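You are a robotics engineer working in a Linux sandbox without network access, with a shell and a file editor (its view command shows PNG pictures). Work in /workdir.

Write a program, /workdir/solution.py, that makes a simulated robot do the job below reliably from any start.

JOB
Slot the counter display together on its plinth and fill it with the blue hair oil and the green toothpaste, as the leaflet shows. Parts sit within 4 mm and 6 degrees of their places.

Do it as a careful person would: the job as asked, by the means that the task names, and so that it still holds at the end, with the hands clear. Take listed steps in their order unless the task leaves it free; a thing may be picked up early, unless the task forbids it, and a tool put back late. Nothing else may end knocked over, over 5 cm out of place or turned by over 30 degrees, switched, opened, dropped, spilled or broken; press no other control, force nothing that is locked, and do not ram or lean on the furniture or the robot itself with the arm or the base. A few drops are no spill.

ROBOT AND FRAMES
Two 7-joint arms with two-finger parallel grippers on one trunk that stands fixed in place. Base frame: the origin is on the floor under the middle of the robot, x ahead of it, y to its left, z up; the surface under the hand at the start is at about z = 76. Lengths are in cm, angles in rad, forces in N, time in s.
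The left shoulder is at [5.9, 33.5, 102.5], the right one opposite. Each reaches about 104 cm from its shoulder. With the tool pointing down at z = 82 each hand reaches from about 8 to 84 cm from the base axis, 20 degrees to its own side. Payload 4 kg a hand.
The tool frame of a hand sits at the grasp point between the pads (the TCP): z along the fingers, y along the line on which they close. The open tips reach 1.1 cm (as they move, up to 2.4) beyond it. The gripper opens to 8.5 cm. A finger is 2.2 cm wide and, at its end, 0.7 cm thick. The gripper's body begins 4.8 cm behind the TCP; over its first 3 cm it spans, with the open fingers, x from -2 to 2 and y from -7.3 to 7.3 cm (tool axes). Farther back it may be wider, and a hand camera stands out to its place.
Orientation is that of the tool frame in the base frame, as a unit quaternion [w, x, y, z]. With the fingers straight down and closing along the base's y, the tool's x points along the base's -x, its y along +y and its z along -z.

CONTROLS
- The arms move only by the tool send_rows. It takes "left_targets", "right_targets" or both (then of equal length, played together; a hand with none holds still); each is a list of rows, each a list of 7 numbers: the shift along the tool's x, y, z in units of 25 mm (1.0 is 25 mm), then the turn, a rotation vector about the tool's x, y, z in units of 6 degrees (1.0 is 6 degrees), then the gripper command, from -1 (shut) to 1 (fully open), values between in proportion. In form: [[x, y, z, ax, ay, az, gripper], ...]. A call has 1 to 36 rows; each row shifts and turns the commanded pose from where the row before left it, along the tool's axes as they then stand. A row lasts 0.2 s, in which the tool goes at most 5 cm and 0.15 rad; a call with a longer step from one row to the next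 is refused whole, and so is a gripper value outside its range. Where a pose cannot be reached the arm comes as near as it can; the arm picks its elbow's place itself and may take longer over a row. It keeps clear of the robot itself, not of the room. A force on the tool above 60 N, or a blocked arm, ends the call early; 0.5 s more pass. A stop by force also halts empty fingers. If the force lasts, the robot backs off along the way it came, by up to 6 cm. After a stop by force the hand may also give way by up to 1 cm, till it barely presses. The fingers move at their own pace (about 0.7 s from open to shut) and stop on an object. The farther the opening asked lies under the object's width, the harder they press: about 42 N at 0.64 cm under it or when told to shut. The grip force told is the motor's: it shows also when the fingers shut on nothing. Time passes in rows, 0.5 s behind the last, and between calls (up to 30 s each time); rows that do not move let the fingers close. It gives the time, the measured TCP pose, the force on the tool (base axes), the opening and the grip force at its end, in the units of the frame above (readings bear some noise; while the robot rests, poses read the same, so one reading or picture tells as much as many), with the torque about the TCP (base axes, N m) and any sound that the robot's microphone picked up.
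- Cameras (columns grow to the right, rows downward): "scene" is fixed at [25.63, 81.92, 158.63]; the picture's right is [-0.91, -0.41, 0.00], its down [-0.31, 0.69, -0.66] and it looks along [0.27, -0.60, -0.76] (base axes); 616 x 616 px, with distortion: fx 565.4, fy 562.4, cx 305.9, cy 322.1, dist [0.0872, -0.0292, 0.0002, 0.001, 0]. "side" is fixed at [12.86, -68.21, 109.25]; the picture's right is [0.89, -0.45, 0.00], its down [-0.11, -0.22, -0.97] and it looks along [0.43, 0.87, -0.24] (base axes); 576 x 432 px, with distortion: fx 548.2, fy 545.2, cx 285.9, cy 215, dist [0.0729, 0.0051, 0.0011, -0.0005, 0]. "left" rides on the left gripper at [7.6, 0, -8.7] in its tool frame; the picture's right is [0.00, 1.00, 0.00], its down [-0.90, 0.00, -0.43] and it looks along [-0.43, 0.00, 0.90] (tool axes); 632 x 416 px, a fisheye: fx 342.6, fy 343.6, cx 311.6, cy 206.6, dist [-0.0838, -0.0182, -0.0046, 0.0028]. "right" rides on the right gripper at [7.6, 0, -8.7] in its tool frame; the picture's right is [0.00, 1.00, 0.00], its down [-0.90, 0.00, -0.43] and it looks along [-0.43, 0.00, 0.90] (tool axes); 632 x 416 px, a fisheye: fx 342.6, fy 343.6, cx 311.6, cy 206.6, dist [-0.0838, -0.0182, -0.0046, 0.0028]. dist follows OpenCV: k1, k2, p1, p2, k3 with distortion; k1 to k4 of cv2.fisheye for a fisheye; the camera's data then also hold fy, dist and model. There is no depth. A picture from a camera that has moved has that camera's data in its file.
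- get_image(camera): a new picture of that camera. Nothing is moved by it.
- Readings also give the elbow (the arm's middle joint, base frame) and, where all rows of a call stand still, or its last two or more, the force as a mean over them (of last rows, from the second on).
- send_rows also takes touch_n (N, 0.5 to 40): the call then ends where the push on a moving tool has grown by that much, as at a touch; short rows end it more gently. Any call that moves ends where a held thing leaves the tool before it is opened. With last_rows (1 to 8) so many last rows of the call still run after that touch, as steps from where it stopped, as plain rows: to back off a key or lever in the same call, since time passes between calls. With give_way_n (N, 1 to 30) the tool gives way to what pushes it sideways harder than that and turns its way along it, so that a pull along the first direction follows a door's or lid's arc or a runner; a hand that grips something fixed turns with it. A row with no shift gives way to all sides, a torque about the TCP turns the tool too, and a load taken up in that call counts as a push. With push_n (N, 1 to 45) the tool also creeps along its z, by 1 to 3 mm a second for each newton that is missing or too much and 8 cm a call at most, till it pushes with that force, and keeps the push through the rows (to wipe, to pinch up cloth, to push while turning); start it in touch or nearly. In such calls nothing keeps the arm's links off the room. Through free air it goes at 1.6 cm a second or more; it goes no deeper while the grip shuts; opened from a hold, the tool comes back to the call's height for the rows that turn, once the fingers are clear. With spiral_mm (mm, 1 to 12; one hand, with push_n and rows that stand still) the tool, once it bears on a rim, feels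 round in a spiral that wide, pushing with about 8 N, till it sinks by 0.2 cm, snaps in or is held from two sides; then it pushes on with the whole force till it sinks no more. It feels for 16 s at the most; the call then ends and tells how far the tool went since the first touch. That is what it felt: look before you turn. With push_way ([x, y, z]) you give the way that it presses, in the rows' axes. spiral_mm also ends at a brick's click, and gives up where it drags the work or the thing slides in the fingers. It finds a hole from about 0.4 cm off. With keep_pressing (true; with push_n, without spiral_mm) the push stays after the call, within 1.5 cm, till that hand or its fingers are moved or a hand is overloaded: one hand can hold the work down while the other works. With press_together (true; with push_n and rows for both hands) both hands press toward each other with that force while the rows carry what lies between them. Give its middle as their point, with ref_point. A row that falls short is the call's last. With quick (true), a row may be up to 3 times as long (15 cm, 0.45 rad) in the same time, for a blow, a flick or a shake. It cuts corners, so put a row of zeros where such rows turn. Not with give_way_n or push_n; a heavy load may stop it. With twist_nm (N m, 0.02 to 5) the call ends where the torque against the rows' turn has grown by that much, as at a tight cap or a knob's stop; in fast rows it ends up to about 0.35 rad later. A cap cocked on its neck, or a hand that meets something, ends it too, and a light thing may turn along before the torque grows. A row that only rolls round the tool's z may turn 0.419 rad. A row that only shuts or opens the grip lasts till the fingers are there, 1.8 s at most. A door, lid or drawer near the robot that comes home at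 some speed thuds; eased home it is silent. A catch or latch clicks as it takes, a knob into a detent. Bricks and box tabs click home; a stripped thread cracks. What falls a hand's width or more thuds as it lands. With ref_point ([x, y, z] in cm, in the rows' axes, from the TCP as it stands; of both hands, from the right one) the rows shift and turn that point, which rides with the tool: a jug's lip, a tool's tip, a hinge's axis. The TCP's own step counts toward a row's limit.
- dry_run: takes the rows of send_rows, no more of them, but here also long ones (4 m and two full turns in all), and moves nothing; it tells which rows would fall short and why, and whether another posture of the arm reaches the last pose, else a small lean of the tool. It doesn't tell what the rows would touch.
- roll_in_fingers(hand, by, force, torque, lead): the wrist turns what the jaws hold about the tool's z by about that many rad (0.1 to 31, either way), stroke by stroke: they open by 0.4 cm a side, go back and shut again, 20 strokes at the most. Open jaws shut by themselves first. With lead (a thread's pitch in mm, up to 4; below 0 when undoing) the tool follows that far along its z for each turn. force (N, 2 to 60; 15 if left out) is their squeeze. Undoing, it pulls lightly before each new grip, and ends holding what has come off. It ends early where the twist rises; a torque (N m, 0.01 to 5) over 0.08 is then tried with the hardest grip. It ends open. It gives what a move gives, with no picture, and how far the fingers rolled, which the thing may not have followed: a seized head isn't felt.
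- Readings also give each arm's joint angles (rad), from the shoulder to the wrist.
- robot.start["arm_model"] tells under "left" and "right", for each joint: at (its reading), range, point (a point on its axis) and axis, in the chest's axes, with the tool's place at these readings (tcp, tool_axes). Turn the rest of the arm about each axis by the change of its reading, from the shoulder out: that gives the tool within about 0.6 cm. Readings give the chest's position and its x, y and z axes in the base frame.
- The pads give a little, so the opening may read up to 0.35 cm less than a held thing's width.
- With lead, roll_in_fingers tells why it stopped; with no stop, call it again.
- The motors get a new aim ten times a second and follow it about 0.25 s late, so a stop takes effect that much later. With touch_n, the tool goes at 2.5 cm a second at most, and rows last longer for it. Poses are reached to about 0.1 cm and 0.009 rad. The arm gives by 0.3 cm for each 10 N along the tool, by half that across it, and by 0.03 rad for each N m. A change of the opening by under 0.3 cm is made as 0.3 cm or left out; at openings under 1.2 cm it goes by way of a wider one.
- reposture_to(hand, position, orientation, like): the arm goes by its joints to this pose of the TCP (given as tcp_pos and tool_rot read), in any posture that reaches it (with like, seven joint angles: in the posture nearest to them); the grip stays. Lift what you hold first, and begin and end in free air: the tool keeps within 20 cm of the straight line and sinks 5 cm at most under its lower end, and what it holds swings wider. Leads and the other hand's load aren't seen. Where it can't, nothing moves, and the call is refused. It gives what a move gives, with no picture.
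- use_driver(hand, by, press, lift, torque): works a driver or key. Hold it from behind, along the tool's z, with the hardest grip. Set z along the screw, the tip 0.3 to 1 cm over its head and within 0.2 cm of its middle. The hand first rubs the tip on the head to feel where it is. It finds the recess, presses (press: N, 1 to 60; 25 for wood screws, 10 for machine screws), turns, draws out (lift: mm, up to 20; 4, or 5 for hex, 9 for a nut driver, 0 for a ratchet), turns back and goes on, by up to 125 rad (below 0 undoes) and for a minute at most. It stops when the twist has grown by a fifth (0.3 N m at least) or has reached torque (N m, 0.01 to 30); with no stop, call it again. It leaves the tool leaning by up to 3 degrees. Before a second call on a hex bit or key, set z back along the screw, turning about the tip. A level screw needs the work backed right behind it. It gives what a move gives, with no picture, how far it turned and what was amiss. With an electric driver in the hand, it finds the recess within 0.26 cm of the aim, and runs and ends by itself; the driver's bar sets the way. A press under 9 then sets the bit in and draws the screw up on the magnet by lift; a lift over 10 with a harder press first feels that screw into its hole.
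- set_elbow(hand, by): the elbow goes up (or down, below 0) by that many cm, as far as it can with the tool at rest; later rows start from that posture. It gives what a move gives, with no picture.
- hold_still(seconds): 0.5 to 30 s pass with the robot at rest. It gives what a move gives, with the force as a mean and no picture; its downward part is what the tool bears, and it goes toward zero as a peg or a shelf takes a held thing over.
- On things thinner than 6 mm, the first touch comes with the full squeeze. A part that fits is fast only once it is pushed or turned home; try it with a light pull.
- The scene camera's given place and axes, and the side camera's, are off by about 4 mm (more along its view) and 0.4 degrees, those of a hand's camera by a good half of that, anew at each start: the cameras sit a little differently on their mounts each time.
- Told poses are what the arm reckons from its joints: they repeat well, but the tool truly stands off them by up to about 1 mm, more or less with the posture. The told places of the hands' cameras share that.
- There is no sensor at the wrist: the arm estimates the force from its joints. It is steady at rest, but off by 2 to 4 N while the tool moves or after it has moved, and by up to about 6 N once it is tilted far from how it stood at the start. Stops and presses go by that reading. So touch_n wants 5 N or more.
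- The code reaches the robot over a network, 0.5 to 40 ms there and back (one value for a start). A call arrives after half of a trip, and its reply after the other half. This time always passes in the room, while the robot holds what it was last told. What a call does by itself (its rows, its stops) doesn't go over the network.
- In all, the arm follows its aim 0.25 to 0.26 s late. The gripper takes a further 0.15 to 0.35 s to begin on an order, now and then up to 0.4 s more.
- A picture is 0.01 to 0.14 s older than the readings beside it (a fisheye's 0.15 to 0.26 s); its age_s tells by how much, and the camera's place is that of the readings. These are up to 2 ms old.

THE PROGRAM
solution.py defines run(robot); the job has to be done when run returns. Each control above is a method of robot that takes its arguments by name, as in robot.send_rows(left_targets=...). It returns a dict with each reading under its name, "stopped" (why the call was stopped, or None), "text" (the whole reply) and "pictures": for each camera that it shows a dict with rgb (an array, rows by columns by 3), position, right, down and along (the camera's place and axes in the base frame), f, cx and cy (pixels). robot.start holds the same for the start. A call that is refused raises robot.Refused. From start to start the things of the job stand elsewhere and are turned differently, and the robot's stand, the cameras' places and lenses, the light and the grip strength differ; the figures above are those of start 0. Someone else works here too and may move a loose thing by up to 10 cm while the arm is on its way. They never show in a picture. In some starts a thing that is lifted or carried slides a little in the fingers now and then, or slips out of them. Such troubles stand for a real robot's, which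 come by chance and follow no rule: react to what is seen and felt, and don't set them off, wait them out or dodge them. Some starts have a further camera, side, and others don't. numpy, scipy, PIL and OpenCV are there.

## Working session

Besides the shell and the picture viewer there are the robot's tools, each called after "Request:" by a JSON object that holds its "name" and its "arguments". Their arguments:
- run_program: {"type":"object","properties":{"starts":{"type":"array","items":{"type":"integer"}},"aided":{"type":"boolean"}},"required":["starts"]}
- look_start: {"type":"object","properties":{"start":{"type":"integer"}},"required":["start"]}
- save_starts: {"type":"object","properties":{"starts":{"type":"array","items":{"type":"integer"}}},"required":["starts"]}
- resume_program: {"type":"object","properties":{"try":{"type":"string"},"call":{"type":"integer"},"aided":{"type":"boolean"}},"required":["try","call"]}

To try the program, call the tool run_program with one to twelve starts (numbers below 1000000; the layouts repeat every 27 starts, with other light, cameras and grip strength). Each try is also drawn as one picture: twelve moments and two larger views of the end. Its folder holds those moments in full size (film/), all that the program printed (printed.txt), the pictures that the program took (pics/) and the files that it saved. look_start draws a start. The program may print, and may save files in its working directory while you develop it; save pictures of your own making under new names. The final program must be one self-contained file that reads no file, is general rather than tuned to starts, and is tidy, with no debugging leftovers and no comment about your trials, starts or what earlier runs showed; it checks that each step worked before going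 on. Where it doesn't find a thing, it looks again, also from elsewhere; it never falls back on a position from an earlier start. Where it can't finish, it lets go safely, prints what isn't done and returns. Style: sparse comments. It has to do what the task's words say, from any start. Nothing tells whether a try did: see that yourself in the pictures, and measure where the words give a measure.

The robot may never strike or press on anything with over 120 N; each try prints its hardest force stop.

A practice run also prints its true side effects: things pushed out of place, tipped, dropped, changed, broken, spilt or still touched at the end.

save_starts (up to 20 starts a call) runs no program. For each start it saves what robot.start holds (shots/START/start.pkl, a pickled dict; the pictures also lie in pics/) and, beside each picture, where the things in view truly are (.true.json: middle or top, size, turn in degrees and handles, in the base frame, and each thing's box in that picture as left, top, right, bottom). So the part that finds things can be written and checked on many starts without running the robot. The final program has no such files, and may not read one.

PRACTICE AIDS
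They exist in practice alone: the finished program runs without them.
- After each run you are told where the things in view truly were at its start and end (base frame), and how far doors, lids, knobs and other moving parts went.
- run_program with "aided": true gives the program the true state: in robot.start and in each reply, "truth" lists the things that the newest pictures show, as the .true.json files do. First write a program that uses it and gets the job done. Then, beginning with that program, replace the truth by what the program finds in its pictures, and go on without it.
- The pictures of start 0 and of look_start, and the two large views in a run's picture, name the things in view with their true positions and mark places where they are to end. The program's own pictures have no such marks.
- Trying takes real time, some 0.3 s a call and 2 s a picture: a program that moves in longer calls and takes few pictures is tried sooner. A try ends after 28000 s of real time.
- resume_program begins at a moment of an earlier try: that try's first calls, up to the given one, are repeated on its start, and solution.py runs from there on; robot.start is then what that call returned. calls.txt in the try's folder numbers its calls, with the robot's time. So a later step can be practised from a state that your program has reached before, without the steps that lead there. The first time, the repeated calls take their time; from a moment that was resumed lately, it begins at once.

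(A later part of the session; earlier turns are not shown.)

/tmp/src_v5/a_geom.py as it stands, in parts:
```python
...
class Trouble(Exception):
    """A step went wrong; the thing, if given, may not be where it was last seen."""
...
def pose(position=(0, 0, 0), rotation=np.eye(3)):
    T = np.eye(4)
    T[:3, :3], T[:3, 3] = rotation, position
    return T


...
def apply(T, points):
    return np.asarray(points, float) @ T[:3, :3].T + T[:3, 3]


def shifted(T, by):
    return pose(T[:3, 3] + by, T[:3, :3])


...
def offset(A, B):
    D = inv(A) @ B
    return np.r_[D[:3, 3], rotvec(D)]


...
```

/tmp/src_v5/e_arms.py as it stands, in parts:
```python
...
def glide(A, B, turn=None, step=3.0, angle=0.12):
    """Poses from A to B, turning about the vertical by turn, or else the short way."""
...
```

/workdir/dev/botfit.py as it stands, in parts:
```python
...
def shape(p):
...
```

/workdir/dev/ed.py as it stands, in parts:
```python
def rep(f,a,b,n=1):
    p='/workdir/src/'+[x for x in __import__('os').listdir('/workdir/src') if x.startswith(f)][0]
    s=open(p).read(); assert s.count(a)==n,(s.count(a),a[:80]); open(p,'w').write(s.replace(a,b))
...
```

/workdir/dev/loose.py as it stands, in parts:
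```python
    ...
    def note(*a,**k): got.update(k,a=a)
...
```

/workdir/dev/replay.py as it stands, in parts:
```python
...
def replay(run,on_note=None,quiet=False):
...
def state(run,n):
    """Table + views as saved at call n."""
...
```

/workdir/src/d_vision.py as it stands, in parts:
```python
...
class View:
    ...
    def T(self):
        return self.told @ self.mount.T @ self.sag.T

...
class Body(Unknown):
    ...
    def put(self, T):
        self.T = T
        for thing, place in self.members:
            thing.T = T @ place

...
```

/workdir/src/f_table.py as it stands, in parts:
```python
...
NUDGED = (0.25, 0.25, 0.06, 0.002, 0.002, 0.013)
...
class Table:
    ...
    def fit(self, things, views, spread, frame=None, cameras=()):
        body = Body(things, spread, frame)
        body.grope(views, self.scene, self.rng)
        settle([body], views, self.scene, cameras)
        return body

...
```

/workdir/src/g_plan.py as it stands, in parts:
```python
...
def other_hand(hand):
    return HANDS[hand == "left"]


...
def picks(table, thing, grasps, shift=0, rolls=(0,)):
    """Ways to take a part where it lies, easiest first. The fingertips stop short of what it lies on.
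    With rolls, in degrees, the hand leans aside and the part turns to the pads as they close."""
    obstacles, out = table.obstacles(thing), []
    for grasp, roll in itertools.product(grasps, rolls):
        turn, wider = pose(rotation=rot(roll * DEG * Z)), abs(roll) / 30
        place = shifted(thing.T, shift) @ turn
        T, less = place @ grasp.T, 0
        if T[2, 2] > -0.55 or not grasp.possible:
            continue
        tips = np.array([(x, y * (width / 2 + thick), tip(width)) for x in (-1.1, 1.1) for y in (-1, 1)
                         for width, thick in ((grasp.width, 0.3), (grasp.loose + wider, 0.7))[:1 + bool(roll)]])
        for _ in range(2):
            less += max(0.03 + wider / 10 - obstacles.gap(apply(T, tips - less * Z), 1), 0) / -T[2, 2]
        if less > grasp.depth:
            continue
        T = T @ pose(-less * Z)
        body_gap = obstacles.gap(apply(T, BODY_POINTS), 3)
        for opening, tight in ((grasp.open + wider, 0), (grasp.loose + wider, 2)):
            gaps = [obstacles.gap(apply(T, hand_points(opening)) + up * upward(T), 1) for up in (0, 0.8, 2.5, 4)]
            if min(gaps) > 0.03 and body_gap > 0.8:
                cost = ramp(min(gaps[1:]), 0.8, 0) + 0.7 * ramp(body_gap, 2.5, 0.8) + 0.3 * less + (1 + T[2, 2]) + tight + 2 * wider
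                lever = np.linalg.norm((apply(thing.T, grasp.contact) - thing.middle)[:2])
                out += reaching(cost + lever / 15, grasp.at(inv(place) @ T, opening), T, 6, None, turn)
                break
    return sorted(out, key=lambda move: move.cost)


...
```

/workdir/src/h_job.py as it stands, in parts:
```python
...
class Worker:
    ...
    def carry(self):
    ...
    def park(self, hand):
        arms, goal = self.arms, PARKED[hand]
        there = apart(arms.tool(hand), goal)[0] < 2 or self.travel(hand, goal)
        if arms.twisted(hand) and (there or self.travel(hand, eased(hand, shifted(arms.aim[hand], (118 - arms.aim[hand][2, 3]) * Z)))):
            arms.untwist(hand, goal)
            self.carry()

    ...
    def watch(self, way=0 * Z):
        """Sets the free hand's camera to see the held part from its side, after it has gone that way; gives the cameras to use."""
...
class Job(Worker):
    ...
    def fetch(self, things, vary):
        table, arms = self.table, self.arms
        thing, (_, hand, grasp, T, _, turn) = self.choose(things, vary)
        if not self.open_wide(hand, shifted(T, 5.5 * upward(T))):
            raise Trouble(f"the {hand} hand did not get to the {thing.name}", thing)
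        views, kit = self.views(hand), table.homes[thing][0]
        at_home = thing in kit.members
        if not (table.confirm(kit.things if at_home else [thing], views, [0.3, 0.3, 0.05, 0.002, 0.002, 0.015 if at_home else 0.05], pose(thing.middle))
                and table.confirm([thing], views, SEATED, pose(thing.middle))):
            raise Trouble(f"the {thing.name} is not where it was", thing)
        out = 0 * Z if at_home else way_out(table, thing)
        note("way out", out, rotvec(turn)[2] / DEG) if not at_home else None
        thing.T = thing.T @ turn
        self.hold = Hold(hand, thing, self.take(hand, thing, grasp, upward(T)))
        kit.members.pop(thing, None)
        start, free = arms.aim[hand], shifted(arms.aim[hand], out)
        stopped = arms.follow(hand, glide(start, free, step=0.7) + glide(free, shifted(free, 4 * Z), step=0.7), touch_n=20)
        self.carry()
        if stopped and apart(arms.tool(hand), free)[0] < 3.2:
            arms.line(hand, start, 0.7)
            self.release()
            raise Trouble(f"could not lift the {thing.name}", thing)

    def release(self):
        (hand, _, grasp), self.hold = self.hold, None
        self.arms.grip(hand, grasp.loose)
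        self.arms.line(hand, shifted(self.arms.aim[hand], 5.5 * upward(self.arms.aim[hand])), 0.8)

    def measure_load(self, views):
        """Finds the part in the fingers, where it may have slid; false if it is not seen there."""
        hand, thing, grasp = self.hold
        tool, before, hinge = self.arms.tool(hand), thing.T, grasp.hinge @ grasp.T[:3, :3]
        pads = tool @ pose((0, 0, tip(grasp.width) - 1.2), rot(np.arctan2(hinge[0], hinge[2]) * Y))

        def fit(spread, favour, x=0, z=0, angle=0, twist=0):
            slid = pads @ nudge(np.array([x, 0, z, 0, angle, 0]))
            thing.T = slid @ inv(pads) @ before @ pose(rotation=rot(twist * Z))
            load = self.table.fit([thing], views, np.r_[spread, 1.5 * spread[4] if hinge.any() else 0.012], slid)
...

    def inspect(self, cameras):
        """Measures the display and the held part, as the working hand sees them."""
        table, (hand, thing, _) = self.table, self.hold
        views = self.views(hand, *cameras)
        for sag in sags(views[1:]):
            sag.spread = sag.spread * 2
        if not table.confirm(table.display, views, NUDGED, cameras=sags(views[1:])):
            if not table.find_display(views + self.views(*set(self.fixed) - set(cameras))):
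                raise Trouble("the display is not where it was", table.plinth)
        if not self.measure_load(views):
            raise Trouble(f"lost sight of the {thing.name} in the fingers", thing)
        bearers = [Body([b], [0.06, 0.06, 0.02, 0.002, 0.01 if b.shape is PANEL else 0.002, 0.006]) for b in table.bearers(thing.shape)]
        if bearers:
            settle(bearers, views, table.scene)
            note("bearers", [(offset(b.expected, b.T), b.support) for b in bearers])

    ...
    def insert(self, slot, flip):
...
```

```bash
cd /workdir && cat src/a_geom.py src/b_shapes.py src/c_hand.py; cat dev/lifttest.py; cat dev/replay.py; cat dev/ed.py; cat dev/lg.py
```

```text
"""Builds the counter display and fills it, in the leaflet's order. Lengths are in cm, angles in rad."""
import copy
import itertools
from collections import namedtuple
from functools import cached_property, lru_cache, partial

import cv2
import numpy as np
from scipy import ndimage
from scipy.spatial.transform import Rotation

TABLE = 76.0
HANDS = ("left", "right")
SIDE = {"left": 1, "right": -1}
X, Y, Z = np.eye(3)
DEG = np.pi / 180


class Trouble(Exception):
    """A step went wrong; the thing, if given, may not be where it was last seen."""

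    def __init__(self, words, thing=None):
        super().__init__(words)
        self.thing = thing


# ---------------------------------------------------------------- poses

def rot(vector):
    return cv2.Rodrigues(np.asarray(vector, float))[0]


def rotvec(matrix):
    return Rotation.from_matrix(matrix[:3, :3]).as_rotvec()


def pose(position=(0, 0, 0), rotation=np.eye(3)):
    T = np.eye(4)
    T[:3, :3], T[:3, 3] = rotation, position
    return T


def inv(T):
    return np.linalg.inv(T)


def apply(T, points):
    return np.asarray(points, float) @ T[:3, :3].T + T[:3, 3]


def shifted(T, by):
    return pose(T[:3, 3] + by, T[:3, :3])


def nudge(six):
    return pose(six[:3], rot(six[3:]))


def offset(A, B):
    D = inv(A) @ B
    return np.r_[D[:3, 3], rotvec(D)]


def apart(A, B):
    d = offset(A, B)
    return np.linalg.norm(d[:3]), np.linalg.norm(d[3:])


def unit(v):
    return v / (np.linalg.norm(v, axis=-1, keepdims=True) + 1e-12)


def wrap(angle):
    return (angle + np.pi) % (2 * np.pi) - np.pi


def heading(v):
    return np.arctan2(v[1], v[0])


class Boxes:
    """Oriented boxes, for lines of sight and for clearances."""

    def __init__(self, items):
        items = list(items)
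        self.R = np.array([T[:3, :3] for T, _ in items], np.float32).reshape(-1, 3, 3)
        self.centre = np.array([T[:3, 3] for T, _ in items], np.float32).reshape(-1, 3)
        self.half = np.array([h for _, h in items], np.float32).reshape(-1, 3)

    def hit(self, eye, points, grow=0.0):
        """The share of the way from the eye to each point at which the first box is met, or 1."""
        if not len(self.half) or not len(points):
            return np.ones(len(points), np.float32)
        origin = ((eye - self.centre)[:, None] @ self.R).astype(np.float32)
        step = 1 / ((points - eye).astype(np.float32) @ self.R + 1e-9)
        middle, spread = -origin * step, (self.half[:, None] + grow) * np.abs(step)
        lo, hi = middle - spread, middle + spread
        enter = np.maximum(np.maximum(lo[..., 0], lo[..., 1]), lo[..., 2])
        leave = np.minimum(np.minimum(hi[..., 0], hi[..., 1]), hi[..., 2])
        return np.where((enter < leave) & (enter < 1) & (enter > 0), enter, 1).min(0)

    def hide(self, eye, points, grow=0.0):
        return self.hit(eye, points, grow) < 1

    def gap(self, points, limit=6.0):
        lo, hi = points.min(0), points.max(0)
        span = (np.abs(self.R) @ self.half[..., None])[..., 0] + limit
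        near = ((self.centre + span > lo) & (self.centre - span < hi)).all(1)
        if not near.any():
            return limit
        q = np.abs((points.astype(np.float32) - self.centre[near, None]) @ self.R[near]) - self.half[near, None]
        inside = np.minimum(np.maximum(np.maximum(q[..., 0], q[..., 1]), q[..., 2]), 0)
        out = np.maximum(q, 0)
        return min(limit, float((np.sqrt(np.einsum("bpk,bpk->bp", out, out)) + inside).min()))


def box(x0, x1, y0, y1, z0, z1):
    lo, hi = np.array([x0, y0, z0], float), np.array([x1, y1, z1], float)
    return pose((lo + hi) / 2), np.abs(hi - lo) / 2


def beam(a, b, half_x, half_y):
    a, b = np.asarray(a, float), np.asarray(b, float)
    z = unit(b - a)
    y = unit(np.cross(z, X if abs(z[0]) < 0.9 else Y))
    return pose((a + b) / 2, np.c_[np.cross(y, z), y, z]), np.array([half_x, half_y, np.linalg.norm(b - a) / 2])


def moved(T, boxes):
    return [(T @ B, half) for B, half in boxes]


def lattice(boxes, step, inset=0.0, shell=False):
    out = []
    for T, half in boxes:
        half = np.maximum(half - inset, 0)
        axes = [np.linspace(-h, h, int(np.ceil(2 * h / step)) + 1) for h in half]
        grid = np.stack(np.meshgrid(*axes), -1).reshape(-1, 3)
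        out.append(apply(T, grid[(np.abs(grid) > half - 1e-6).any(1)] if shell else grid))
    return np.vstack(out)


# ---------------------------------------------------------------- the parts; each has its origin in the middle of its foot

SPAN = 10.8                       # grooves, shelf slots and header notches, from the middle
PITCH = 3.8
PLINTH_TOP, GROOVE_FLOOR = 2.2, 0.6
RED_TAB, YELLOW_TAB, FORK = (-3.4, 4.6), (1.7, 6.6), (5.1, 14.0)    # y and z of the seats on a side panel
TAB, NOTCH = 1.35, 1.5


def prism(loops, axis, lo, hi):
    """Edges of an extruded outline (anticlockwise) with holes (clockwise): ends, face normals, sharpness."""
    w, u, v = np.roll(np.eye(3), -axis, 0)
    edges = []
    for loop in loops:
        corners = np.array([a * u + b * v for a, b in loop])
        ends = np.roll(corners, -1, 0)
        normals = unit(np.cross(ends - corners, w))
        for a, b, n, before in zip(corners, ends, normals, np.roll(normals, 1, 0)):
            edges += [(a + lo * w, b + lo * w, n, -w, True), (a + hi * w, b + hi * w, n, w, True),
                      (a + lo * w, a + hi * w, n, before, n @ before < 0.6)]
    return edges


def oblong(x, y, length, width, radius=0.0):
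    loop = []
    for k, (sx, sy) in enumerate(((1, 1), (-1, 1), (-1, -1), (1, -1))):
        for a in (k + np.linspace(0, 1, 3 if radius else 1)) * np.pi / 2:
            loop.append((x + sx * (length / 2 - radius) + radius * np.cos(a),
                         y + sy * (width / 2 - radius) + radius * np.sin(a)))
    return loop


def loft(sections, sides=24):
    """Edges of a smooth body through sections of (height, half length, half width, squareness)."""
    a = (np.arange(sides) + 0.5) * 2 * np.pi / sides
    c, s = np.cos(a), np.sin(a)
    rings = [np.c_[rx * np.sign(c) * np.abs(c) ** (2 / e), ry * np.sign(s) * np.abs(s) ** (2 / e), np.full(sides, z)]
             for z, rx, ry, e in sections]
    normals = [unit(np.cross(np.roll(low, -1, 0) - low, high - low)) for low, high in zip(rings, rings[1:])]
    edges = [(low[i], high[i], n[i], n[i - 1], False) for low, high, n in zip(rings, rings[1:], normals) for i in range(sides)]
    for ring, below, above in zip(rings, [[-Z] * sides] + normals, normals + [[Z] * sides]):
        edges += [(ring[i - 1], ring[i], below[i - 1], above[i - 1], below[i - 1] @ above[i - 1] < 0.2) for i in range(sides)]
    return edges


class Shape:
    """Prints are edges at which the colour ends within a face; it lies to their right."""

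    def __init__(self, colour, edges, boxes, patches=None, prints=(), step=0.3):
        rows = []
        for k, (a, b, n1, n2, sharp) in enumerate([*edges, *prints]):
            count = max(1, int(round(np.linalg.norm(b - a) / step)))
            rows += [np.r_[a + (b - a) * (i + 0.5) / count, (b - a) / count, n1, n2, sharp, k >= len(edges)] for i in range(count)]
        rows = np.array(rows)
        self.points, self.along, self.n1, self.n2 = (rows[:, i:i + 3] for i in (0, 3, 6, 9))
        self.sharp, self.printed = rows[:, 12:].T > 0
        self.outward = np.where(self.printed[:, None], np.cross(self.n1, self.along), self.n1 + self.n2)
        self.colour, self.boxes, self.solid = colour, boxes, Boxes(boxes)
        self.paint = np.random.default_rng(0).permutation(lattice(patches or boxes, 0.7, inset=0.3))
        self.hull = lattice(boxes, 1.0, shell=True)
        self.lo, self.hi = self.hull.min(0), self.hull.max(0)
        self.middle, self.axis = (self.lo + self.hi) / 2, np.eye(3)[np.argmax(self.hi - self.lo)]


class Bulk:
    """Something that only hides and obstructs."""
    colour = None

    def __init__(self, *boxes):
        self.boxes = list(boxes)


class Patch:
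    def __init__(self, colour, *boxes, frame=np.eye(4)):
        self.colour, self.paint = colour, np.random.default_rng(0).permutation(lattice(moved(frame, boxes), 0.6))


def plinth_shape():
    edges = prism([oblong(0, 0, 25, 15)], 2, 0, PLINTH_TOP)
    for x in (-SPAN, SPAN):
        edges += prism([oblong(x, 0, 0.9, 12.4)[::-1]], 2, GROOVE_FLOOR, PLINTH_TOP)[1::3]
    return Shape("wood", edges, [box(-12.5, 12.5, -7.5, 7.5, 0, PLINTH_TOP)],
                 [box(-10, 10, -7.3, 7.3, PLINTH_TOP, PLINTH_TOP)], step=0.4)


def panel_shape():
    def tab(y, z):
        return [(y + 0.9, z), (y + 0.9, z + 0.95), (y + 0.65, z + TAB), (y - 0.65, z + TAB), (y - 0.9, z + 0.95), (y - 0.9, z)]

    low, high = RED_TAB[1], YELLOW_TAB[1]
    outline = [(-6, 0), (6, 0), (6, 16.5), (5.55, 16.5), (5.4, 16.2), (5.4, FORK[1]), (4.8, FORK[1]), (4.8, 16.2), (4.65, 16.5),
               (4.2, 16.5), (4.2, high), *tab(*YELLOW_TAB), (-0.8, high), (-0.8, low), *tab(*RED_TAB), (-6, low)]
    blocks = [(-6, 6, 0, low), (-0.8, 6, low, high), (4.2, 6, high, FORK[1]), (4.2, 4.6, FORK[1], 16.5), (5.6, 6, FORK[1], 16.5)]
    blocks += [(y - 0.75, y + 0.75, z, z + 1.2) for y, z in (RED_TAB, YELLOW_TAB)]
    return Shape("navy", prism([outline], 0, -0.3, 0.3), [box(-0.3, 0.3, *b) for b in blocks])


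def shelf_shape(colour, length, width, radius):
    holes = [(-SPAN, 0.95, 2.12, 0)] + [(i * PITCH, length, width, radius) for i in range(-2, 3)] + [(SPAN, 0.95, 2.12, 0)]
    loops = [oblong(0, 0, 24, 4.4)] + [oblong(x, 0, *size)[::-1] for x, *size in holes]
    cuts = [-12] + [x + s * l / 2 for x, l, _, _ in holes for s in (-1, 1)] + [12]
    boxes = [box(-12, 12, s * width / 2, s * 2.2, 0, 0.5) for s in (-1, 1)]
    boxes += [box(a, b, -width / 2 - 0.1, width / 2 + 0.1, 0, 0.5) for a, b in zip(cuts[::2], cuts[1::2])]
    return Shape(colour, prism(loops, 2, 0, 0.5), boxes)


def header_shape():
    def notch(x):
        return [(x - 0.6, 0), (x - 0.4, 0.6), (x - 0.4, NOTCH), (x + 0.4, NOTCH), (x + 0.4, 0.6), (x + 0.6, 0)]

    outline = [(-12.5, 0), *notch(-SPAN), *notch(SPAN), (12.5, 0), (12.5, 7.5), (-12.5, 7.5)]
    blocks = [(-12.5, 12.5, NOTCH, 7.5), (-10.1, 10.1, 0, NOTCH), (-12.5, -11.5, 0, NOTCH), (11.5, 12.5, 0, NOTCH)]
    stripe = [(np.array([s * x, 0.2 * s, z]), np.array([-s * x, 0.2 * s, z]), s * Y, s * Y, True)
              for s in (-1, 1) for x, z in ((12, 6.65), (-12, 7.23))]
    return Shape("navy", prism([[(z, x) for x, z in outline[::-1]]], 1, -0.2, 0.2),
                 [box(a, b, -0.2, 0.2, c, d) for a, b, c, d in blocks], prints=stripe)


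def bottle_shape():
    body = loft([(0, 1.12, 0.75, 3.3), (0.55, 1.33, 0.93, 3.3), (6.5, 1.33, 0.93, 3.3), (7.3, 1.06, 0.82, 2.8), (8.6, 0.5, 0.48, 2)])
    edges = [edge for edge in body if edge[0][2] < 8] + loft([(8.62, 0.78, 0.78, 2), (10.55, 0.78, 0.78, 2)])
    label = [(x, 0.93 * (1 - abs(x / 1.33) ** 3.3) ** 0.3, z) for z, s in ((0.9, 1.02), (5.75, -1.02)) for x in np.linspace(-s, s, 5)]
    prints = [(a, b, s * Y, s * Y, True) for s in (-1, 1) for corners in [np.multiply(label, [s, s, 1])]
              for a, b in zip(corners, np.roll(corners, 1, 0))]
    boxes = [box(-1.27, 1.27, -0.4, 0.4, 0.6, 6.4), box(-0.9, 0.9, -0.82, 0.82, 0.5, 6.6), box(-0.35, 0.35, -0.35, 0.35, 0, 9),
             box(-0.53, 0.53, -0.53, 0.53, 8.62, 10.5)]
    patches = [box(-0.9, 0.9, -0.7, 0.7, 5.9, 8.1), box(-1.2, 1.2, -0.7, 0.7, 0, 1), *(box(s, 1.3 * s, -0.4, 0.4, 1, 6) for s in (-1, 1))]
    return Shape("blue", edges, boxes, patches, prints, step=0.2)


PLINTH, PANEL, HEADER = plinth_shape(), panel_shape(), header_shape()
YELLOW, RED = shelf_shape("yellow", 2.45, 2.22, 0), shelf_shape("red", 3.05, 2.25, 0.5)
CARTON = Shape("green", prism([oblong(0, 0, 2.1, 1.9)], 2, 0, 11), [box(-1.05, 1.05, -0.95, 0.95, 0, 11)], step=0.2)
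BOTTLE = bottle_shape()


# what else stands on the table, with a margin, and the colours by which it is found
PAGE = pose(rotation=rot(30 * DEG * Y))
CLUTTER = {
    "leaflet": (Bulk(*moved(PAGE, [box(-1, 12, -1, 43, -5, 32)])),
                [Patch("red", box(0, 0, 2, 12.5, 2.8, 4.4), frame=PAGE), Patch("yellow", box(0, 0, 2, 12.5, 5.2, 6.8), frame=PAGE),
                 Patch("wood", box(0, 0, 2, 12.5, 7.5, 8.2), box(0, 0, 31, 37, 21.5, 23.5), frame=PAGE)]),
    "spray bottle": (Bulk(box(-4, 4, -4.5, 4.5, 0, 28), box(-2.8, 2.8, -6.6, 6.6, 0, 28)),
                     [Patch("teal", *(box(x, x, s * y, s * y, 1, 10) for x, y in ((-2.9, 1), (-2.4, 3), (-1.7, 4.3), (-1.1, 4.9)) for s in (1, -1)))]),
    "tape dispenser": (Bulk(box(-9.5, 9.5, -4.8, 4.8, 0, 11.5)), [Patch("red", *(box(-8, 8, y, y, 0.5, 4.5) for y in (-2.8, 2.8)))])}

# ---------------------------------------------------------------- the robot's own shape

UPPER_ARM, FOREARM, WRIST = 42.1, 31.4, 31.0
LENS = np.array([7.6, 0, -8.7])
DOWN = np.diag([-1.0, 1, -1])


def tip(width):
    return np.sqrt(5.7 ** 2 - (width / 2 - 0.5) ** 2) - 3.26


def finger_boxes(width):
    y, z = width / 2, tip(width)
    boxes = []
    for s in (-1, 1):
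        boxes += [box(-1.1, 1.1, s * y, s * (y + 0.7), z - 3.75, z),
                  box(-0.8, 0.8, s * (y + 0.7), s * (y + 1.3), z - 4.3, z - 0.6),
                  box(-1.4, 1.4, s * (y + 0.2), s * (y + 3.1), z - 5.7, z - 4.2),
                  beam((0, s * (y + 0.9), z - 5.2), (0, s * 1.3, -8.4), 1.9, 0.6),
                  beam((0, s * (y + 2.6), z - 5.3), (0, s * 6.3, z - 10), 1.2, 0.6)]
    return boxes + [box(-1.6, 1.6, -3, 3, -6.5, -5), box(-2, 2, -5, 5, -10, -6.5)]


BODY_BOXES = [box(-3.7, 3.7, -3.7, 3.7, -15, -9.5), box(-4, 4, -4, 4, -WRIST - 3, -15), box(0, 8, -4.7, 4.7, -19, -14.5),
              box(6.3, 10, -1.5, 1.5, -12.3, -8.1), box(3, 8, -0.8, 0.8, -14, -10.7), box(-5.6, -3.3, -1.6, 1.6, -12, -8.3)]


def tool_pose(readings, hand):
    w, *xyz = readings[hand + "_tool_rot"]
    return pose(readings[hand + "_tcp_pos"], Rotation.from_quat([*xyz, w]).as_matrix())


def shoulder(hand):
    return np.array([5.9, 33.5 * SIDE[hand], 102.5])


def arm_boxes(readings, hand):
    T, elbow = tool_pose(readings, hand), np.array(readings[hand + "_elbow"])
    links = [beam(shoulder(hand) - 30 * Z, shoulder(hand), 6, 6), beam(shoulder(hand), elbow, 6.5, 6.5),
             beam(elbow, apply(T, -WRIST * Z), 6, 6), (pose(elbow), np.full(3, 6.5))]
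    return moved(T, finger_boxes(readings[hand + "_width"]) + BODY_BOXES) + links

exec(open('/workdir/dev/loadtest.py').read().split('def one')[0])
def one(run):
    out=[]
    for s,tb,vs in snaps(run,lambda s,tb: s['why']=='inspect' and len(s['views'])>1):
        th=s['thing']; hand=s['hold'][0]; G=s['hold'][2]['T']
        j=Job.__new__(Job); j.table=tb; j.arms=A(s['now'])
        g=Grasp.__new__(Grasp); vars(g).update(s['hold'][2]); g.hinge=g.hinge*(th.shape is not BOTTLE)
        c=min((t for t in s['truth'] if NAMES.get(t['name']) is th.shape),key=lambda t:np.linalg.norm(t['centre']-th.middle))
        if np.linalg.norm(th.middle-c['centre'])>.25 or tb.obstacles(th).gap(apply(th.T,th.shape.hull))<1.2: continue
        for d in (0,1,1.5,2.5):
            j.hold=Hold(hand,th,g.at(shifted(G,-d*Z))); j.carry()
            log=[]; globals()['note']=lambda *a,**k: log.append(a)
            f=j.measure_load(vs[:1])
            out.append((SN[th.shape],d,log[0][2][0],bool(f),np.linalg.norm(th.middle-c['centre'])))
    return out
if __name__=='__main__':
    R=sum(mp.Pool(2).map(one,RUNS[:6],1),[])
    for sh in SN.values():
        for d in (0,1,1.5,2.5):
            r=[x for x in R if x[:2]==(sh,d)]
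            if r: print(sh,d,len(r),'firm',np.percentile([x[2] for x in r],[0,10,50,90,100]).round(2),'notfound',sum(not x[3] for x in r),'err',np.percentile([x[4] for x in r if x[3]] or [0],[50,90,100]).round(2))
exec(open('/workdir/dev/common.py').read())
import os
class Done(Exception): pass
@lru_cache(1)
def loadcalls(run):
    run,_,st=str(run).partition('_')
    run=glob.glob(f'/workdir/runs/{int(run):03d}_start'+(st or '*'))[0]
    calls=pickle.load(open(run+'/calls.pkl','rb'))
    fs=sorted(glob.glob(run+'/pics/*.png'),key=lambda f:int(os.path.basename(f).split('_')[0]))
    by={}
    for f in fs: by.setdefault(os.path.basename(f)[:-4].split('_')[1],[]).append(f)
    for name,k,d in calls:
        for cam,p in (d or {}).get('pictures',{}).items():
            p['file']=by[cam].pop(0); p['rgb']=np.array(Image.open(p['file']).convert('RGB'))
    return calls
class Replay:
    class Refused(Exception): pass
    def __init__(s,run,on_note=None):
        s.calls=loadcalls(run); s.start=s.calls[0][2]; s.i=1; s.on_note=on_note or (lambda *a:None)
    def __getattr__(s,name):
        def call(**k):
            while s.i<len(s.calls) and s.calls[s.i][0]=='dry_run' and name!='dry_run': s.i+=1
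            if s.i>=len(s.calls): raise Done('end')
            n,kk,d=s.calls[s.i]
            if n!=name:
                if name=='dry_run': return {'text':'ok'}
                raise Done(f'diverged at {s.i}: {name} vs {n}')
            s.i+=1
            if d is None: raise s.Refused()
            return d
        return call
def replay(run,on_note=None,quiet=False):
    r=Replay(run); job=Job(r)
    def _note(*a,thing=None,views=None):
        if not quiet: print(r.i-1,*a)
        if on_note: on_note(job,r.i-1,a,thing,views)
    globals()['note']=_note
    try: job.work()
    except (Done,Trouble) as e: print('->',repr(e))
    return job
def allviews(run,job,lo=0,hi=1e9):
    out={}
    for i,(n,k,d) in enumerate(loadcalls(run)):
        if d and 'left_tcp_pos' in d: now=d
        if lo<=i<=hi:
            for cam,p in (d or {}).get('pictures',{}).items(): out[i if i else cam]=View(cam,p,job.mounts[cam],now)
    return out
def state(run,n):
    """Table + views as saved at call n."""
    r,_,st=str(run).partition('_'); d=glob.glob(f'/workdir/runs/{int(r):03d}_start'+(st or '*'))[0]
    s=pickle.load(open(f'{d}/state_{n}.pkl','rb')); calls=loadcalls(run); tb=Table()
    for t,T in zip(tb.scene,s['T']): t.T=T
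    tb.clutter=[Thing('c',Bulk(*b),T) for b,T in s['clutter']]; tb.placed={tb.scene[i]:v for i,v in s['placed'].items()}
    mounts={n:Unknown(T,np.repeat([.25,.005],3)) for n,T in s['mounts'].items()}
    nows=[];num=[];k=0
    for name,_,c in calls:
        if c and 'left_tcp_pos' in c: now=c
        k+=name!='start' and c is not None
        nows.append(now); num.append(k)
    def view(i,cam=None):
        if cam is None: i=num.index(i); cam,=calls[i][2]['pictures']
        v=View(cam,calls[i][2]['pictures'][cam],mounts[cam],nows[i]); v.n=num[i]; v.now=nows[i]; v.truth=calls[i][2].get('truth'); return v
    s.update(tb=tb,view=view,calls=calls,views=[view(*v) for v in s['views']],thing=None if s['thing'] is None else tb.scene[s['thing']],
        pics=[(num[i],*c[2]['pictures']) for i,c in enumerate(calls) if c[0]=='get_image'])
    return s
def things_of(v): return [t for t in (v.truth['things'] if isinstance(v.truth,dict) else v.truth) or [] if t['name'] in NAMES]
def rep(f,a,b,n=1):
    p='/workdir/src/'+[x for x in __import__('os').listdir('/workdir/src') if x.startswith(f)][0]
    s=open(p).read(); assert s.count(a)==n,(s.count(a),a[:80]); open(p,'w').write(s.replace(a,b))
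def between(f,a,b,new):
    p='/workdir/src/'+[x for x in __import__('os').listdir('/workdir/src') if x.startswith(f)][0]
    s=open(p).read(); assert s.count(a)==1,(s.count(a),a); i=s.index(a); j=s.index(b,i+1) if b else len(s); open(p,'w').write(s[:i]+new+s[j:])
#!/usr/bin/env python3
"""lg RUN lo hi [all]: compact log"""
import sys,re,glob
r,_,st=sys.argv[1].partition('_'); lo,hi=map(int,sys.argv[2:4]); full=len(sys.argv)>4
for l in open(glob.glob(f'/workdir/runs/{int(r):03d}_start{st}')[0]+'/log.txt'):
    m=re.match(r'\[(\d+) t\d+ p\d+\] (.*)',l)
    if not m: print(l.rstrip()[:150]) if lo<=n<=hi and full else None; continue
    n,t=int(m[1]),m[2].strip()
    if not lo<=n<=hi: continue
    if not full:
        if re.match('bearers|watch|seated|before grip None|entry 0|SOUND',t): continue
        if t.startswith('confirm') and float(t.split()[-2])>=.6: continue
    for a,b in (('toothpaste ',''),('hair oil ',''),('(1 is at the shoulder); ',''),('hand would fall short: ',''),('the ',''),('stopped in row','row')): t=t.replace(a,b)
    t=re.sub(r'(?<=\d)\.0+\b','',re.sub(r'(?<!\d)-?\.00','0',t))
    if t.startswith('loose'): t=re.sub(r'\[([. 0-9]{25,})\]',lambda m:'top'+str(sorted(m[1].split())[::-1][:3]).replace("'",''),t)
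    t=re.sub(r'row \d+(, \d+)+','rows',t)
    print(n,t[:95 if t.startswith('dry') else 230])
```

```bash
cd /workdir && cat > /tmp/e1.py <<'EOF'
exec(open('/workdir/dev/ed.py').read())
rep('h_', '''glide(free, shifted(free, 4 * Z), step=0.7), touch_n=20)''', '''glide(free, shifted(free, 6.5 * Z), step=0.7), touch_n=20)''')
rep('h_', '''            raise Trouble(f"could not lift the {thing.name}", thing)
''', '''            raise Trouble(f"could not lift the {thing.name}", thing)
        self.check_lift()

    def check_lift(self):
        """Sees how the part has come up. If it seems to have slid far, the free hand takes a closer look."""
        hand, thing, _ = hold = self.hold
        hull = apply(thing.T, thing.shape.hull)
        views = self.views(hand, *self.fixed)
        firm = self.measure_load(views) and np.abs(apply(thing.T, thing.shape.hull) - hull).max() < 1
        self.hold = hold
        self.carry()
        note("lifted", firm)
        if not firm:
            self.find_load(views + self.views(*set(self.watch()) - set(self.fixed)))
            self.park(other_hand(hand))
''')
rep('h_', '''    def inspect(self, cameras):''', '''    def find_load(self, views):
        if not self.measure_load(views):
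            raise Trouble(f"lost sight of the {self.hold.thing.name} in the fingers", self.hold.thing)

    def inspect(self, cameras):''')
rep('h_', '''        if not self.measure_load(views):
            raise Trouble(f"lost sight of the {thing.name} in the fingers", thing)
        bearers''', '''        self.find_load(views)
        bearers''')
rep('h_', '''                if not self.measure_load(views):
                    raise Trouble(f"lost sight of the {thing.name} in the fingers", thing)
''', '''                self.find_load(views)
''')
rep('g_', "T, 6, None, turn)", "T, 6.5, None, turn)")
EOF
python3 /tmp/e1.py && python3 dev/lg.py 25_10 60 700 | grep -v " dry " | head -70; ls runs/025_start10/*.pkl; cat /tmp/t2.py; cat dev/loose.py
```

```text
65 load <.03 .06 .02|0.1 -0.2 0.2> [.98 .96]  | T 62.8 4.2 89.3 y-70 t0 d[-.09 .09 .06] -0.4
66 entry None | T 62.7 4.2 87 y-70 t0 d[-.08 .09 .08] -0.4
69 load <-.02 -.02 .05|0.4 0.2 -0> [1 .96]  | T 62.7 4.2 87.1 y-70 t0 d[-.01 .11 -.02] -0.6
72 down [0 0 0] .04 [.30 -1 -2] | T 62.8 4.1 84.9 y-70 t0 d[-.05 .13 0] -0.2
75 load <-.02 0 .01|0.1 0.1 -0.1> [.94 .88]  | T 62.8 4.1 84.9 y-70 t0 d[-.03 .14 0] -0.1
80 PLACED side panel 1 | T 62.7 4.2 84.8 y-70 t0 d[.06 .07 .06] -0.3
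83 plan side panel left -1 1.11 [0 .80 5.30] [0 .41 -.91] 18.32 True
93 gripped .59 19.80 [0 1 -1] | T 60.6 50.6 84.9 y-58 t0 d[-.13 -.03 .06] -0.3
102 confirm plinth 2 <.25 .58 .02|0 -0 -0.4> .14 303.34
102 confirm plinth 2 <-.01 1.03 .21|0.1 -0 4.2> .34 366.29
104 kit display [.72 .30]
104 confirm plinth 2 <.58 .07 -.06|-0.2 0.1 0.7> .39 342.16
104 load <1.46 .19 2.78|-3 -5.5 0.4> [.25 .33] [.52] | T 55.2 24.8 85.7 y-65 t11 d[-.30 .05 .84] -3.6 myt6
104 TROUBLE lost sight of side panel in fingers
109 load <1.16 .18 2.83|-2.1 -5.2 -0.2> [.35 .32] [.48] | T 55.2 24.7 85.7 y-65 t11 d[-.02 .24 .97] -3.5 myt6
129 spot [57.50 47 80.50]
133 spot [57.50 47 80.50]
133 loose [57.50 47 80.50] [.55 .51 .50] [.85 .85 .85] | T 60.6 47.9 84.8 y-63 t6 d[.01 .08 .04] -0.6
151 spot [61 -10 80.50]
157 spot [61.50 -9.50 80]
157 loose [61.50 -9.50 80] [.57 .53 .52] [.84 .84 .84] | T 64 -8.8 84.9 y-65 t4 d[.01 -.08 -.07] -0.4
160 plan side panel right 1 7 [0 5.10 13.50] [0 .14 -.99] -3.61 True
165 way out [.11 -.16 2.99] 0
171 gripped .59 19.90 [.60 .80 .90] | T 64 -8.8 84.9 y-65 t4 d[-.02 -.05 -.05] -0.7
180 load <.02 .02 .05|0 -0.5 0.2> [.87 .83]  | T 64 -8.7 92.7 y-65 t1 d[-.03 .04 -.13] -0.4
181 entry None | T 63.9 -8.4 86.9 y-65 t1 d[-.01 -.01 -.15] -0.4
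184 load <-.01 .03 .03|0 -0 0.1> [.77 .75] [.65] | T 63.9 -8.4 86.9 y-65 t1 d[-.01 .06 -.13] -0.5
188 down [0 0 0] .09 [.40 .20 1.10] | T 63.8 -8.4 84.9 y-65 t0 d[.02 .02 -.17] -0
191 load <.02 -.02 .01|0.1 0.3 0.1> [.75 .72] [.62] | T 63.8 -8.4 84.9 y-65 t0 d[-.02 0 -.16] -0.2
196 PLACED side panel 1 | T 63.8 -8.4 84.8 y-65 t0 d[0 .01 -.11] -0.2
199 plan side panel left -1 1.18 [0 .80 5.30] [0 .41 -.91] 16.77 True
205 way out [.17 -.29 2.98] 0
210 gripped .59 19.70 [1.90 -.70 -2.20] | T 60.6 48 84.8 y-64 t6 d[-.08 .01 .10] 0.4
219 load <-.04 .08 .09|-0.2 -0.3 0.1> [.98 .94]  | T 54.9 11.1 89.4 y-65 t0 d[-.03 .14 -.02] -0.2
220 entry None | T 54.8 11 87.2 y-66 t0 d[.05 .15 .04] 0.4
223 load <.01 0 .07|0.3 -0.1 0> [.94 .91]  | T 54.8 11.1 87.2 y-66 t0 d[.05 .12 -.07] 0.2
225 down [0 0 0] 1.47 [.80 1.10 -.90] | T 54.8 11 86.5 y-65 t0 d[.07 .17 -.13] -0.3
227 down [.16 0 0] 1.47 [2.30 1.30 -1.60] | T 54.9 10.9 86.5 y-65 t0 d[0 .14 -.12] -0.7
233 down [-.16 0 0] -.11 [1.60 1.60 -.40] | T 54.7 11.1 84.9 y-65 t0 d[.05 .17 -.11] -0.6
236 load <0 -.04 -.02|0.2 -0 -0.1> [.94 .92]  | T 54.7 11.1 84.9 y-65 t0 d[.06 .14 -.08] -0.6
241 PLACED side panel -1 | T 54.7 11.2 84.8 y-65 t0 d[-.03 .07 .12] -0.5
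244 plan yellow shelf right 0 .62 [0 0 .25] [0 0 -1] 283.65 True
254 gripped 4.41 20.50 [-.60 -.20 3.80] | T 57.5 -25.1 77.8 y-91 t0 d[.12 6.23 .14] -0.9
261 FORCED DROP yellow shelf 5 13
261 travel right [59.15 1.36 90.16] dropped
262 TROUBLE yellow shelf slipped out of fingers
275 spot [52.50 -8.50 79.50]
279 spot [52.50 -8.50 79.50]
279 loose [52.50 -8.50 79.50] [.76 .73 .68] [.88 .88 .88] | T 56 -18 77.7 y-69 t7 d[-.04 -.07 -.09] -0.2 myt7
280 plan yellow shelf right 0 1.78 [1.90 0 .25] [0 0 -1] 80.90 True
285 way out [0 0 0] 0
290 gripped 4.41 20.30 [1.20 -1.50 1.70] | T 56.1 -18 77.6 y-69 t7 d[-.08 -.05 .12] -0.2 myt7
299 load <0 .03 -.02|-0 -0.2 -0.8> [1.02 .99]  | T 59.1 1.4 89.1 y-65 t0 d[.03 .05 .05] -0.2
300 entry None | T 60.8 2.1 85.4 y-65 t1 d[-.03 .01 .08] -0.2
303 load <.02 .02 -.01|0.1 -0.1 0> [1 .98]  | T 60.8 2.1 85.4 y-65 t1 d[-.01 .02 .04] -0.3
310 down [0 0 0] .08 [-.90 -1 1.60] | T 60.8 2 83.5 y-65 t0 d[.01 .01 -.01] -0.4
313 load <-.03 -.03 .03|-0.1 -0 -0.1> [.95 .92]  | T 60.8 2 83.5 y-65 t0 d[0 -.02 .03] -0.3
318 PLACED yellow shelf 0 | T 60.8 2 83.4 y-65 t0 d[-.03 -.02 .04] -0.4
321 plan red shelf right 0 .35 [0 -1.66 .25] [0 0 -1] 111.24 True
331 gripped 1.13 14.70 [.20 0 1] | T 49.8 -22.5 77.9 y-91 t0 d[.06 3.79 0] -0.2
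340 load <-.02 -.01 -.06|0.1 -0.2 -0.6> [.71 .68] [.59] | T 56.8 -4 85.7 y-65 t0 d[-1.57 3.46 .09] -0.1
341 entry None | T 57.8 -3.5 83.4 y-65 t1 d[-1.63 3.51 .08] -0.1
344 load <0 -.02 .02|-0.1 0.1 0.2> [.61 .58] [.48] | T 57.8 -3.5 83.4 y-65 t1 d[-1.63 3.48 .10] -0.1
347 down [0 0 0] -1.57 [.40 .80 2.60] | T 57.8 -3.5 80.5 y-65 t9 d[-1.55 3.40 -.58] -0.1 myt0
350 load <-.19 0 .02|-0 -8.4 -2.5> [.44 .54] [.48] | T 57.8 -3.5 80.5 y-65 t9 d[-1.55 3.42 -.49] 0.1 myt9
350 TROUBLE lost sight of red shelf in fingers
355 load <-.15 .01 .09|-0.1 -8.4 -2> [.41 .53] [.47] | T 57.8 -3.5 80.5 y-65 t9 d[-1.52 3.36 -.53] 0.1 myt9
362 FORCED DROP red shelf 10 14
362 travel right [48.22 -18.72 83.77] dropped
363 TROUBLE red shelf slipped out of fingers
runs/025_start10/calls.pkl
runs/025_start10/state_104.pkl
runs/025_start10/state_133.pkl
runs/025_start10/state_157.pkl
runs/025_start10/state_262.pkl
runs/025_start10/state_279.pkl
runs/025_start10/state_350.pkl
runs/025_start10/state_363.pkl
runs/025_start10/state_380.pkl
runs/025_start10/state_384.pkl
runs/025_start10/state_389.pkl
runs/025_start10/state_393.pkl
runs/025_start10/state_397.pkl
runs/025_start10/state_414.pkl
runs/025_start10/state_418.pkl
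runs/025_start10/state_423.pkl
runs/025_start10/state_427.pkl
runs/025_start10/state_431.pkl
runs/025_start10/state_448.pkl
runs/025_start10/state_452.pkl
runs/025_start10/state_457.pkl
runs/025_start10/state_461.pkl
runs/025_start10/state_465.pkl
import sys,time,resource; sys.path.insert(0,'/workdir/dev')
from replay import *
rss=lambda: resource.getrusage(0).ru_maxrss//1024
s=state('25_10',279); tb,th=s['tb'],s['thing']; th.T=None; print(rss()); sc=Scan(s['views'],tb.scene+tb.clutter)
sc.tumble(th.shape,s['spot'],tb.rng,False); print(rss(),flush=True); t=time.time(); sc.tumble(th.shape,s['spot'],tb.rng,True); print(rss(),time.time()-t)
exec(open('/workdir/dev/replay.py').read())
import time
def err(shape,T,t):
    d=np.linalg.norm(apply(T,shape.middle)-t['centre']); best=999
    syms={CARTON:[rot(a*np.pi*X)@rot(b*np.pi/2*Z) for a in (0,1) for b in range(4)],PANEL:[np.eye(3)],BOTTLE:[rot(b*np.pi*Z) for b in (0,1)],HEADER:[rot(b*np.pi*Z) for b in (0,1)]}.get(shape,[rot(a*np.pi*X)@rot(b*np.pi*Z) for a in (0,1) for b in (0,1)])
    for S in syms:
        R=T[:3,:3]@S; best=min(best,np.hypot(np.arccos(np.clip(R[2,2],-1,1))/DEG-t['tilt'],wrap(heading(R[:,0])-t['yaw']*DEG)/DEG*np.hypot(*R[:2,0])))
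    return d,best
def cases(args):
    for a in args:
        run,_,ns=a.partition(':'); r,_,st=run.partition('_')
        ns=[int(x) for x in ns.split(',')] if ns else sorted(int(f.split('_')[-1][:-4]) for f in glob.glob(f'/workdir/runs/{int(r):03d}_start{st}/state_*.pkl'))
        for n in ns:
            s=state(run,n)
            if s['spot'] is not None: yield run,n,s
if __name__=='__main__':
    got={}; seen={}
    def note(*a,**k): got.update(k,a=a)
    for run,n,s in cases(sys.argv[1:]):
        tb,th,vs=s['tb'],s['thing'],s['views']; th.T=None; t0=time.time()
        ts=[t for t in things_of(vs[-1]) if NAMES[t['name']] is th.shape and not any(o.T is not None and o.shape is th.shape and np.linalg.norm(o.middle-t['centre'])<.7 for o in tb.parts)]
        if not ts: print(run,n,'no truth'); continue
        t=min(ts,key=lambda t:np.linalg.norm(t['centre']-s['spot'])); key=(run,*np.round(t['centre'])); seen[key]=seen.get(key,0)+1
        if seen[key]>2 and ':' not in sys.argv[1]: continue
        scan=Scan(vs,tb.scene+tb.clutter); sup=tb.find_loose(th,scan,s['spot'])
        es=[(f,err(th.shape,T,t)) for f,T in got['fits']]
        print(run,n,SN[th.shape],len(vs),t['centre'],t['tilt'],f'sup {sup:.2f} err %.2f %.0f'%err(th.shape,th.T,t),'wrong %.2f'%max([0]+[f for f,(d,a) in es if d>.6 or a>15]),f'{time.time()-t0:.0f}s',flush=True)
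        if len(sys.argv)==2 and ':' in sys.argv[1]: row([overlay(v,[th],tb.scene,k=3) for v in vs if v.name in HANDS])
```

```bash
cd /workdir && cat > /tmp/t3.py <<'EOF'
import sys,time; sys.path.insert(0,'/workdir/dev')
exec(open('/workdir/dev/replay.py').read())
s=state('25_10',262); tb=s['tb']; print([p for p in s['pics'] if 240<p[0]<335])
kit=tb.kits[1]; T0=kit.stand.T.copy()
for n,mem in ((248,None),(325,tb.yellow)):
    n=min((p[0] for p in s['pics']),key=lambda k:abs(k-n)); v=s['view'](n)
    if mem: kit.members.pop(mem); mem.T=None
    t=time.time()
    for x in np.arange(-10,10.1,1):
        kit.put(T0@pose(x*X)); b=tb.fit(kit.things,[v],NUDGED)
        print(n,x,offset(T0,b.T)[:2].round(2),round(b.support,2),b.backing[:2].round(2),round(b.shown))
    print(time.time()-t)
EOF
python3 /tmp/t3.py; python3 /tmp/t2.py
```

```text
[(241, 'right'), (249, 'right'), (266, 'scene'), (267, 'side'), (271, 'right'), (275, 'right'), (279, 'right'), (285, 'right'), (298, 'right'), (299, 'left'), (302, 'right'), (303, 'left'), (312, 'right'), (313, 'left'), (317, 'right'), (318, 'left'), (326, 'right')]
249 -10.0 [-9.74 -0.02] 0.51 [0.23 0.62] 309
249 -9.0 [-9.  0.] 0.57 [0.3  0.66] 324
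249 -8.0 [-7.61 -0.01] 0.58 [0.32 0.67] 373
249 -7.0 [-6.85  0.01] 0.53 [0.22 0.64] 404
249 -6.0 [-5.9   0.01] 0.55 [0.2  0.67] 426
249 -5.0 [-5.18  0.01] 0.59 [0.3 0.7] 440
249 -4.0 [-3.8   0.01] 0.65 [0.42 0.71] 486
249 -3.0 [-3.03  0.01] 0.56 [0.19 0.68] 509
249 -2.0 [-1.4  0. ] 0.66 [0.37 0.73] 518
249 -1.0 [-1.33  0.01] 0.66 [0.39 0.73] 519
249 0.0 [0. 0.] 0.72 [0.54 0.75] 538
249 1.0 [1. 0.] 0.59 [0.23 0.7 ] 541
249 2.0 [2.44 0.  ] 0.72 [0.46 0.77] 511
249 3.0 [2.45 0.  ] 0.72 [0.46 0.77] 511
249 4.0 [3.81 0.  ] 0.83 [0.74 0.8 ] 487
249 5.0 [4.69 0.  ] 0.66 [0.25 0.76] 492
249 6.0 [6.24 0.  ] 0.8 [0.6  0.83] 478
249 7.0 [6.24 0.  ] 0.8 [0.59 0.83] 478
249 8.0 [7.61 0.  ] 0.81 [0.61 0.83] 442
249 9.0 [ 8.61 -0.01] 0.64 [0.25 0.78] 435
249 10.0 [10.06 -0.  ] 0.71 [0.38 0.84] 405
3.4800872802734375
326 -10.0 [-9.66 -0.26] 0.56 [0.41 0.61] 198
326 -9.0 [-8.88 -0.25] 0.52 [0.35 0.57] 209
326 -8.0 [-7.59 -0.24] 0.62 [0.38 0.72] 233
326 -7.0 [-6.73 -0.22] 0.54 [0.25 0.65] 245
326 -6.0 [-5.85 -0.21] 0.57 [0.37 0.62] 257
326 -5.0 [-5.09 -0.21] 0.53 [0.32 0.59] 267
326 -4.0 [-3.78 -0.19] 0.68 [0.46 0.74] 291
326 -3.0 [-2.94 -0.18] 0.56 [0.26 0.67] 301
326 -2.0 [-2.05 -0.17] 0.57 [0.34 0.63] 314
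326 -1.0 [-0.81 -0.16] 0.57 [0.25 0.64] 334
326 0.0 [ 0.02 -0.15] 0.74 [0.6  0.76] 338
326 1.0 [ 0.86 -0.13] 0.58 [0.29 0.69] 355
326 2.0 [ 2.19 -0.12] 0.57 [0.22 0.67] 353
326 3.0 [ 3.85 -0.1 ] 0.9 [0.92 0.85] 339
326 4.0 [ 3.86 -0.1 ] 0.9 [0.92 0.85] 339
326 5.0 [ 5.08 -0.09] 0.6 [0.24 0.71] 330
326 6.0 [ 5.99 -0.08] 0.61 [0.2  0.73] 312
326 7.0 [ 7.62 -0.06] 0.79 [0.52 0.85] 287
326 8.0 [ 7.63 -0.06] 0.79 [0.52 0.85] 287
326 9.0 [ 8.95 -0.04] 0.6 [0.25 0.71] 270
326 10.0 [ 9.83 -0.03] 0.63 [0.33 0.73] 253
1.5989937782287598
259
423
504 17.808619022369385
```

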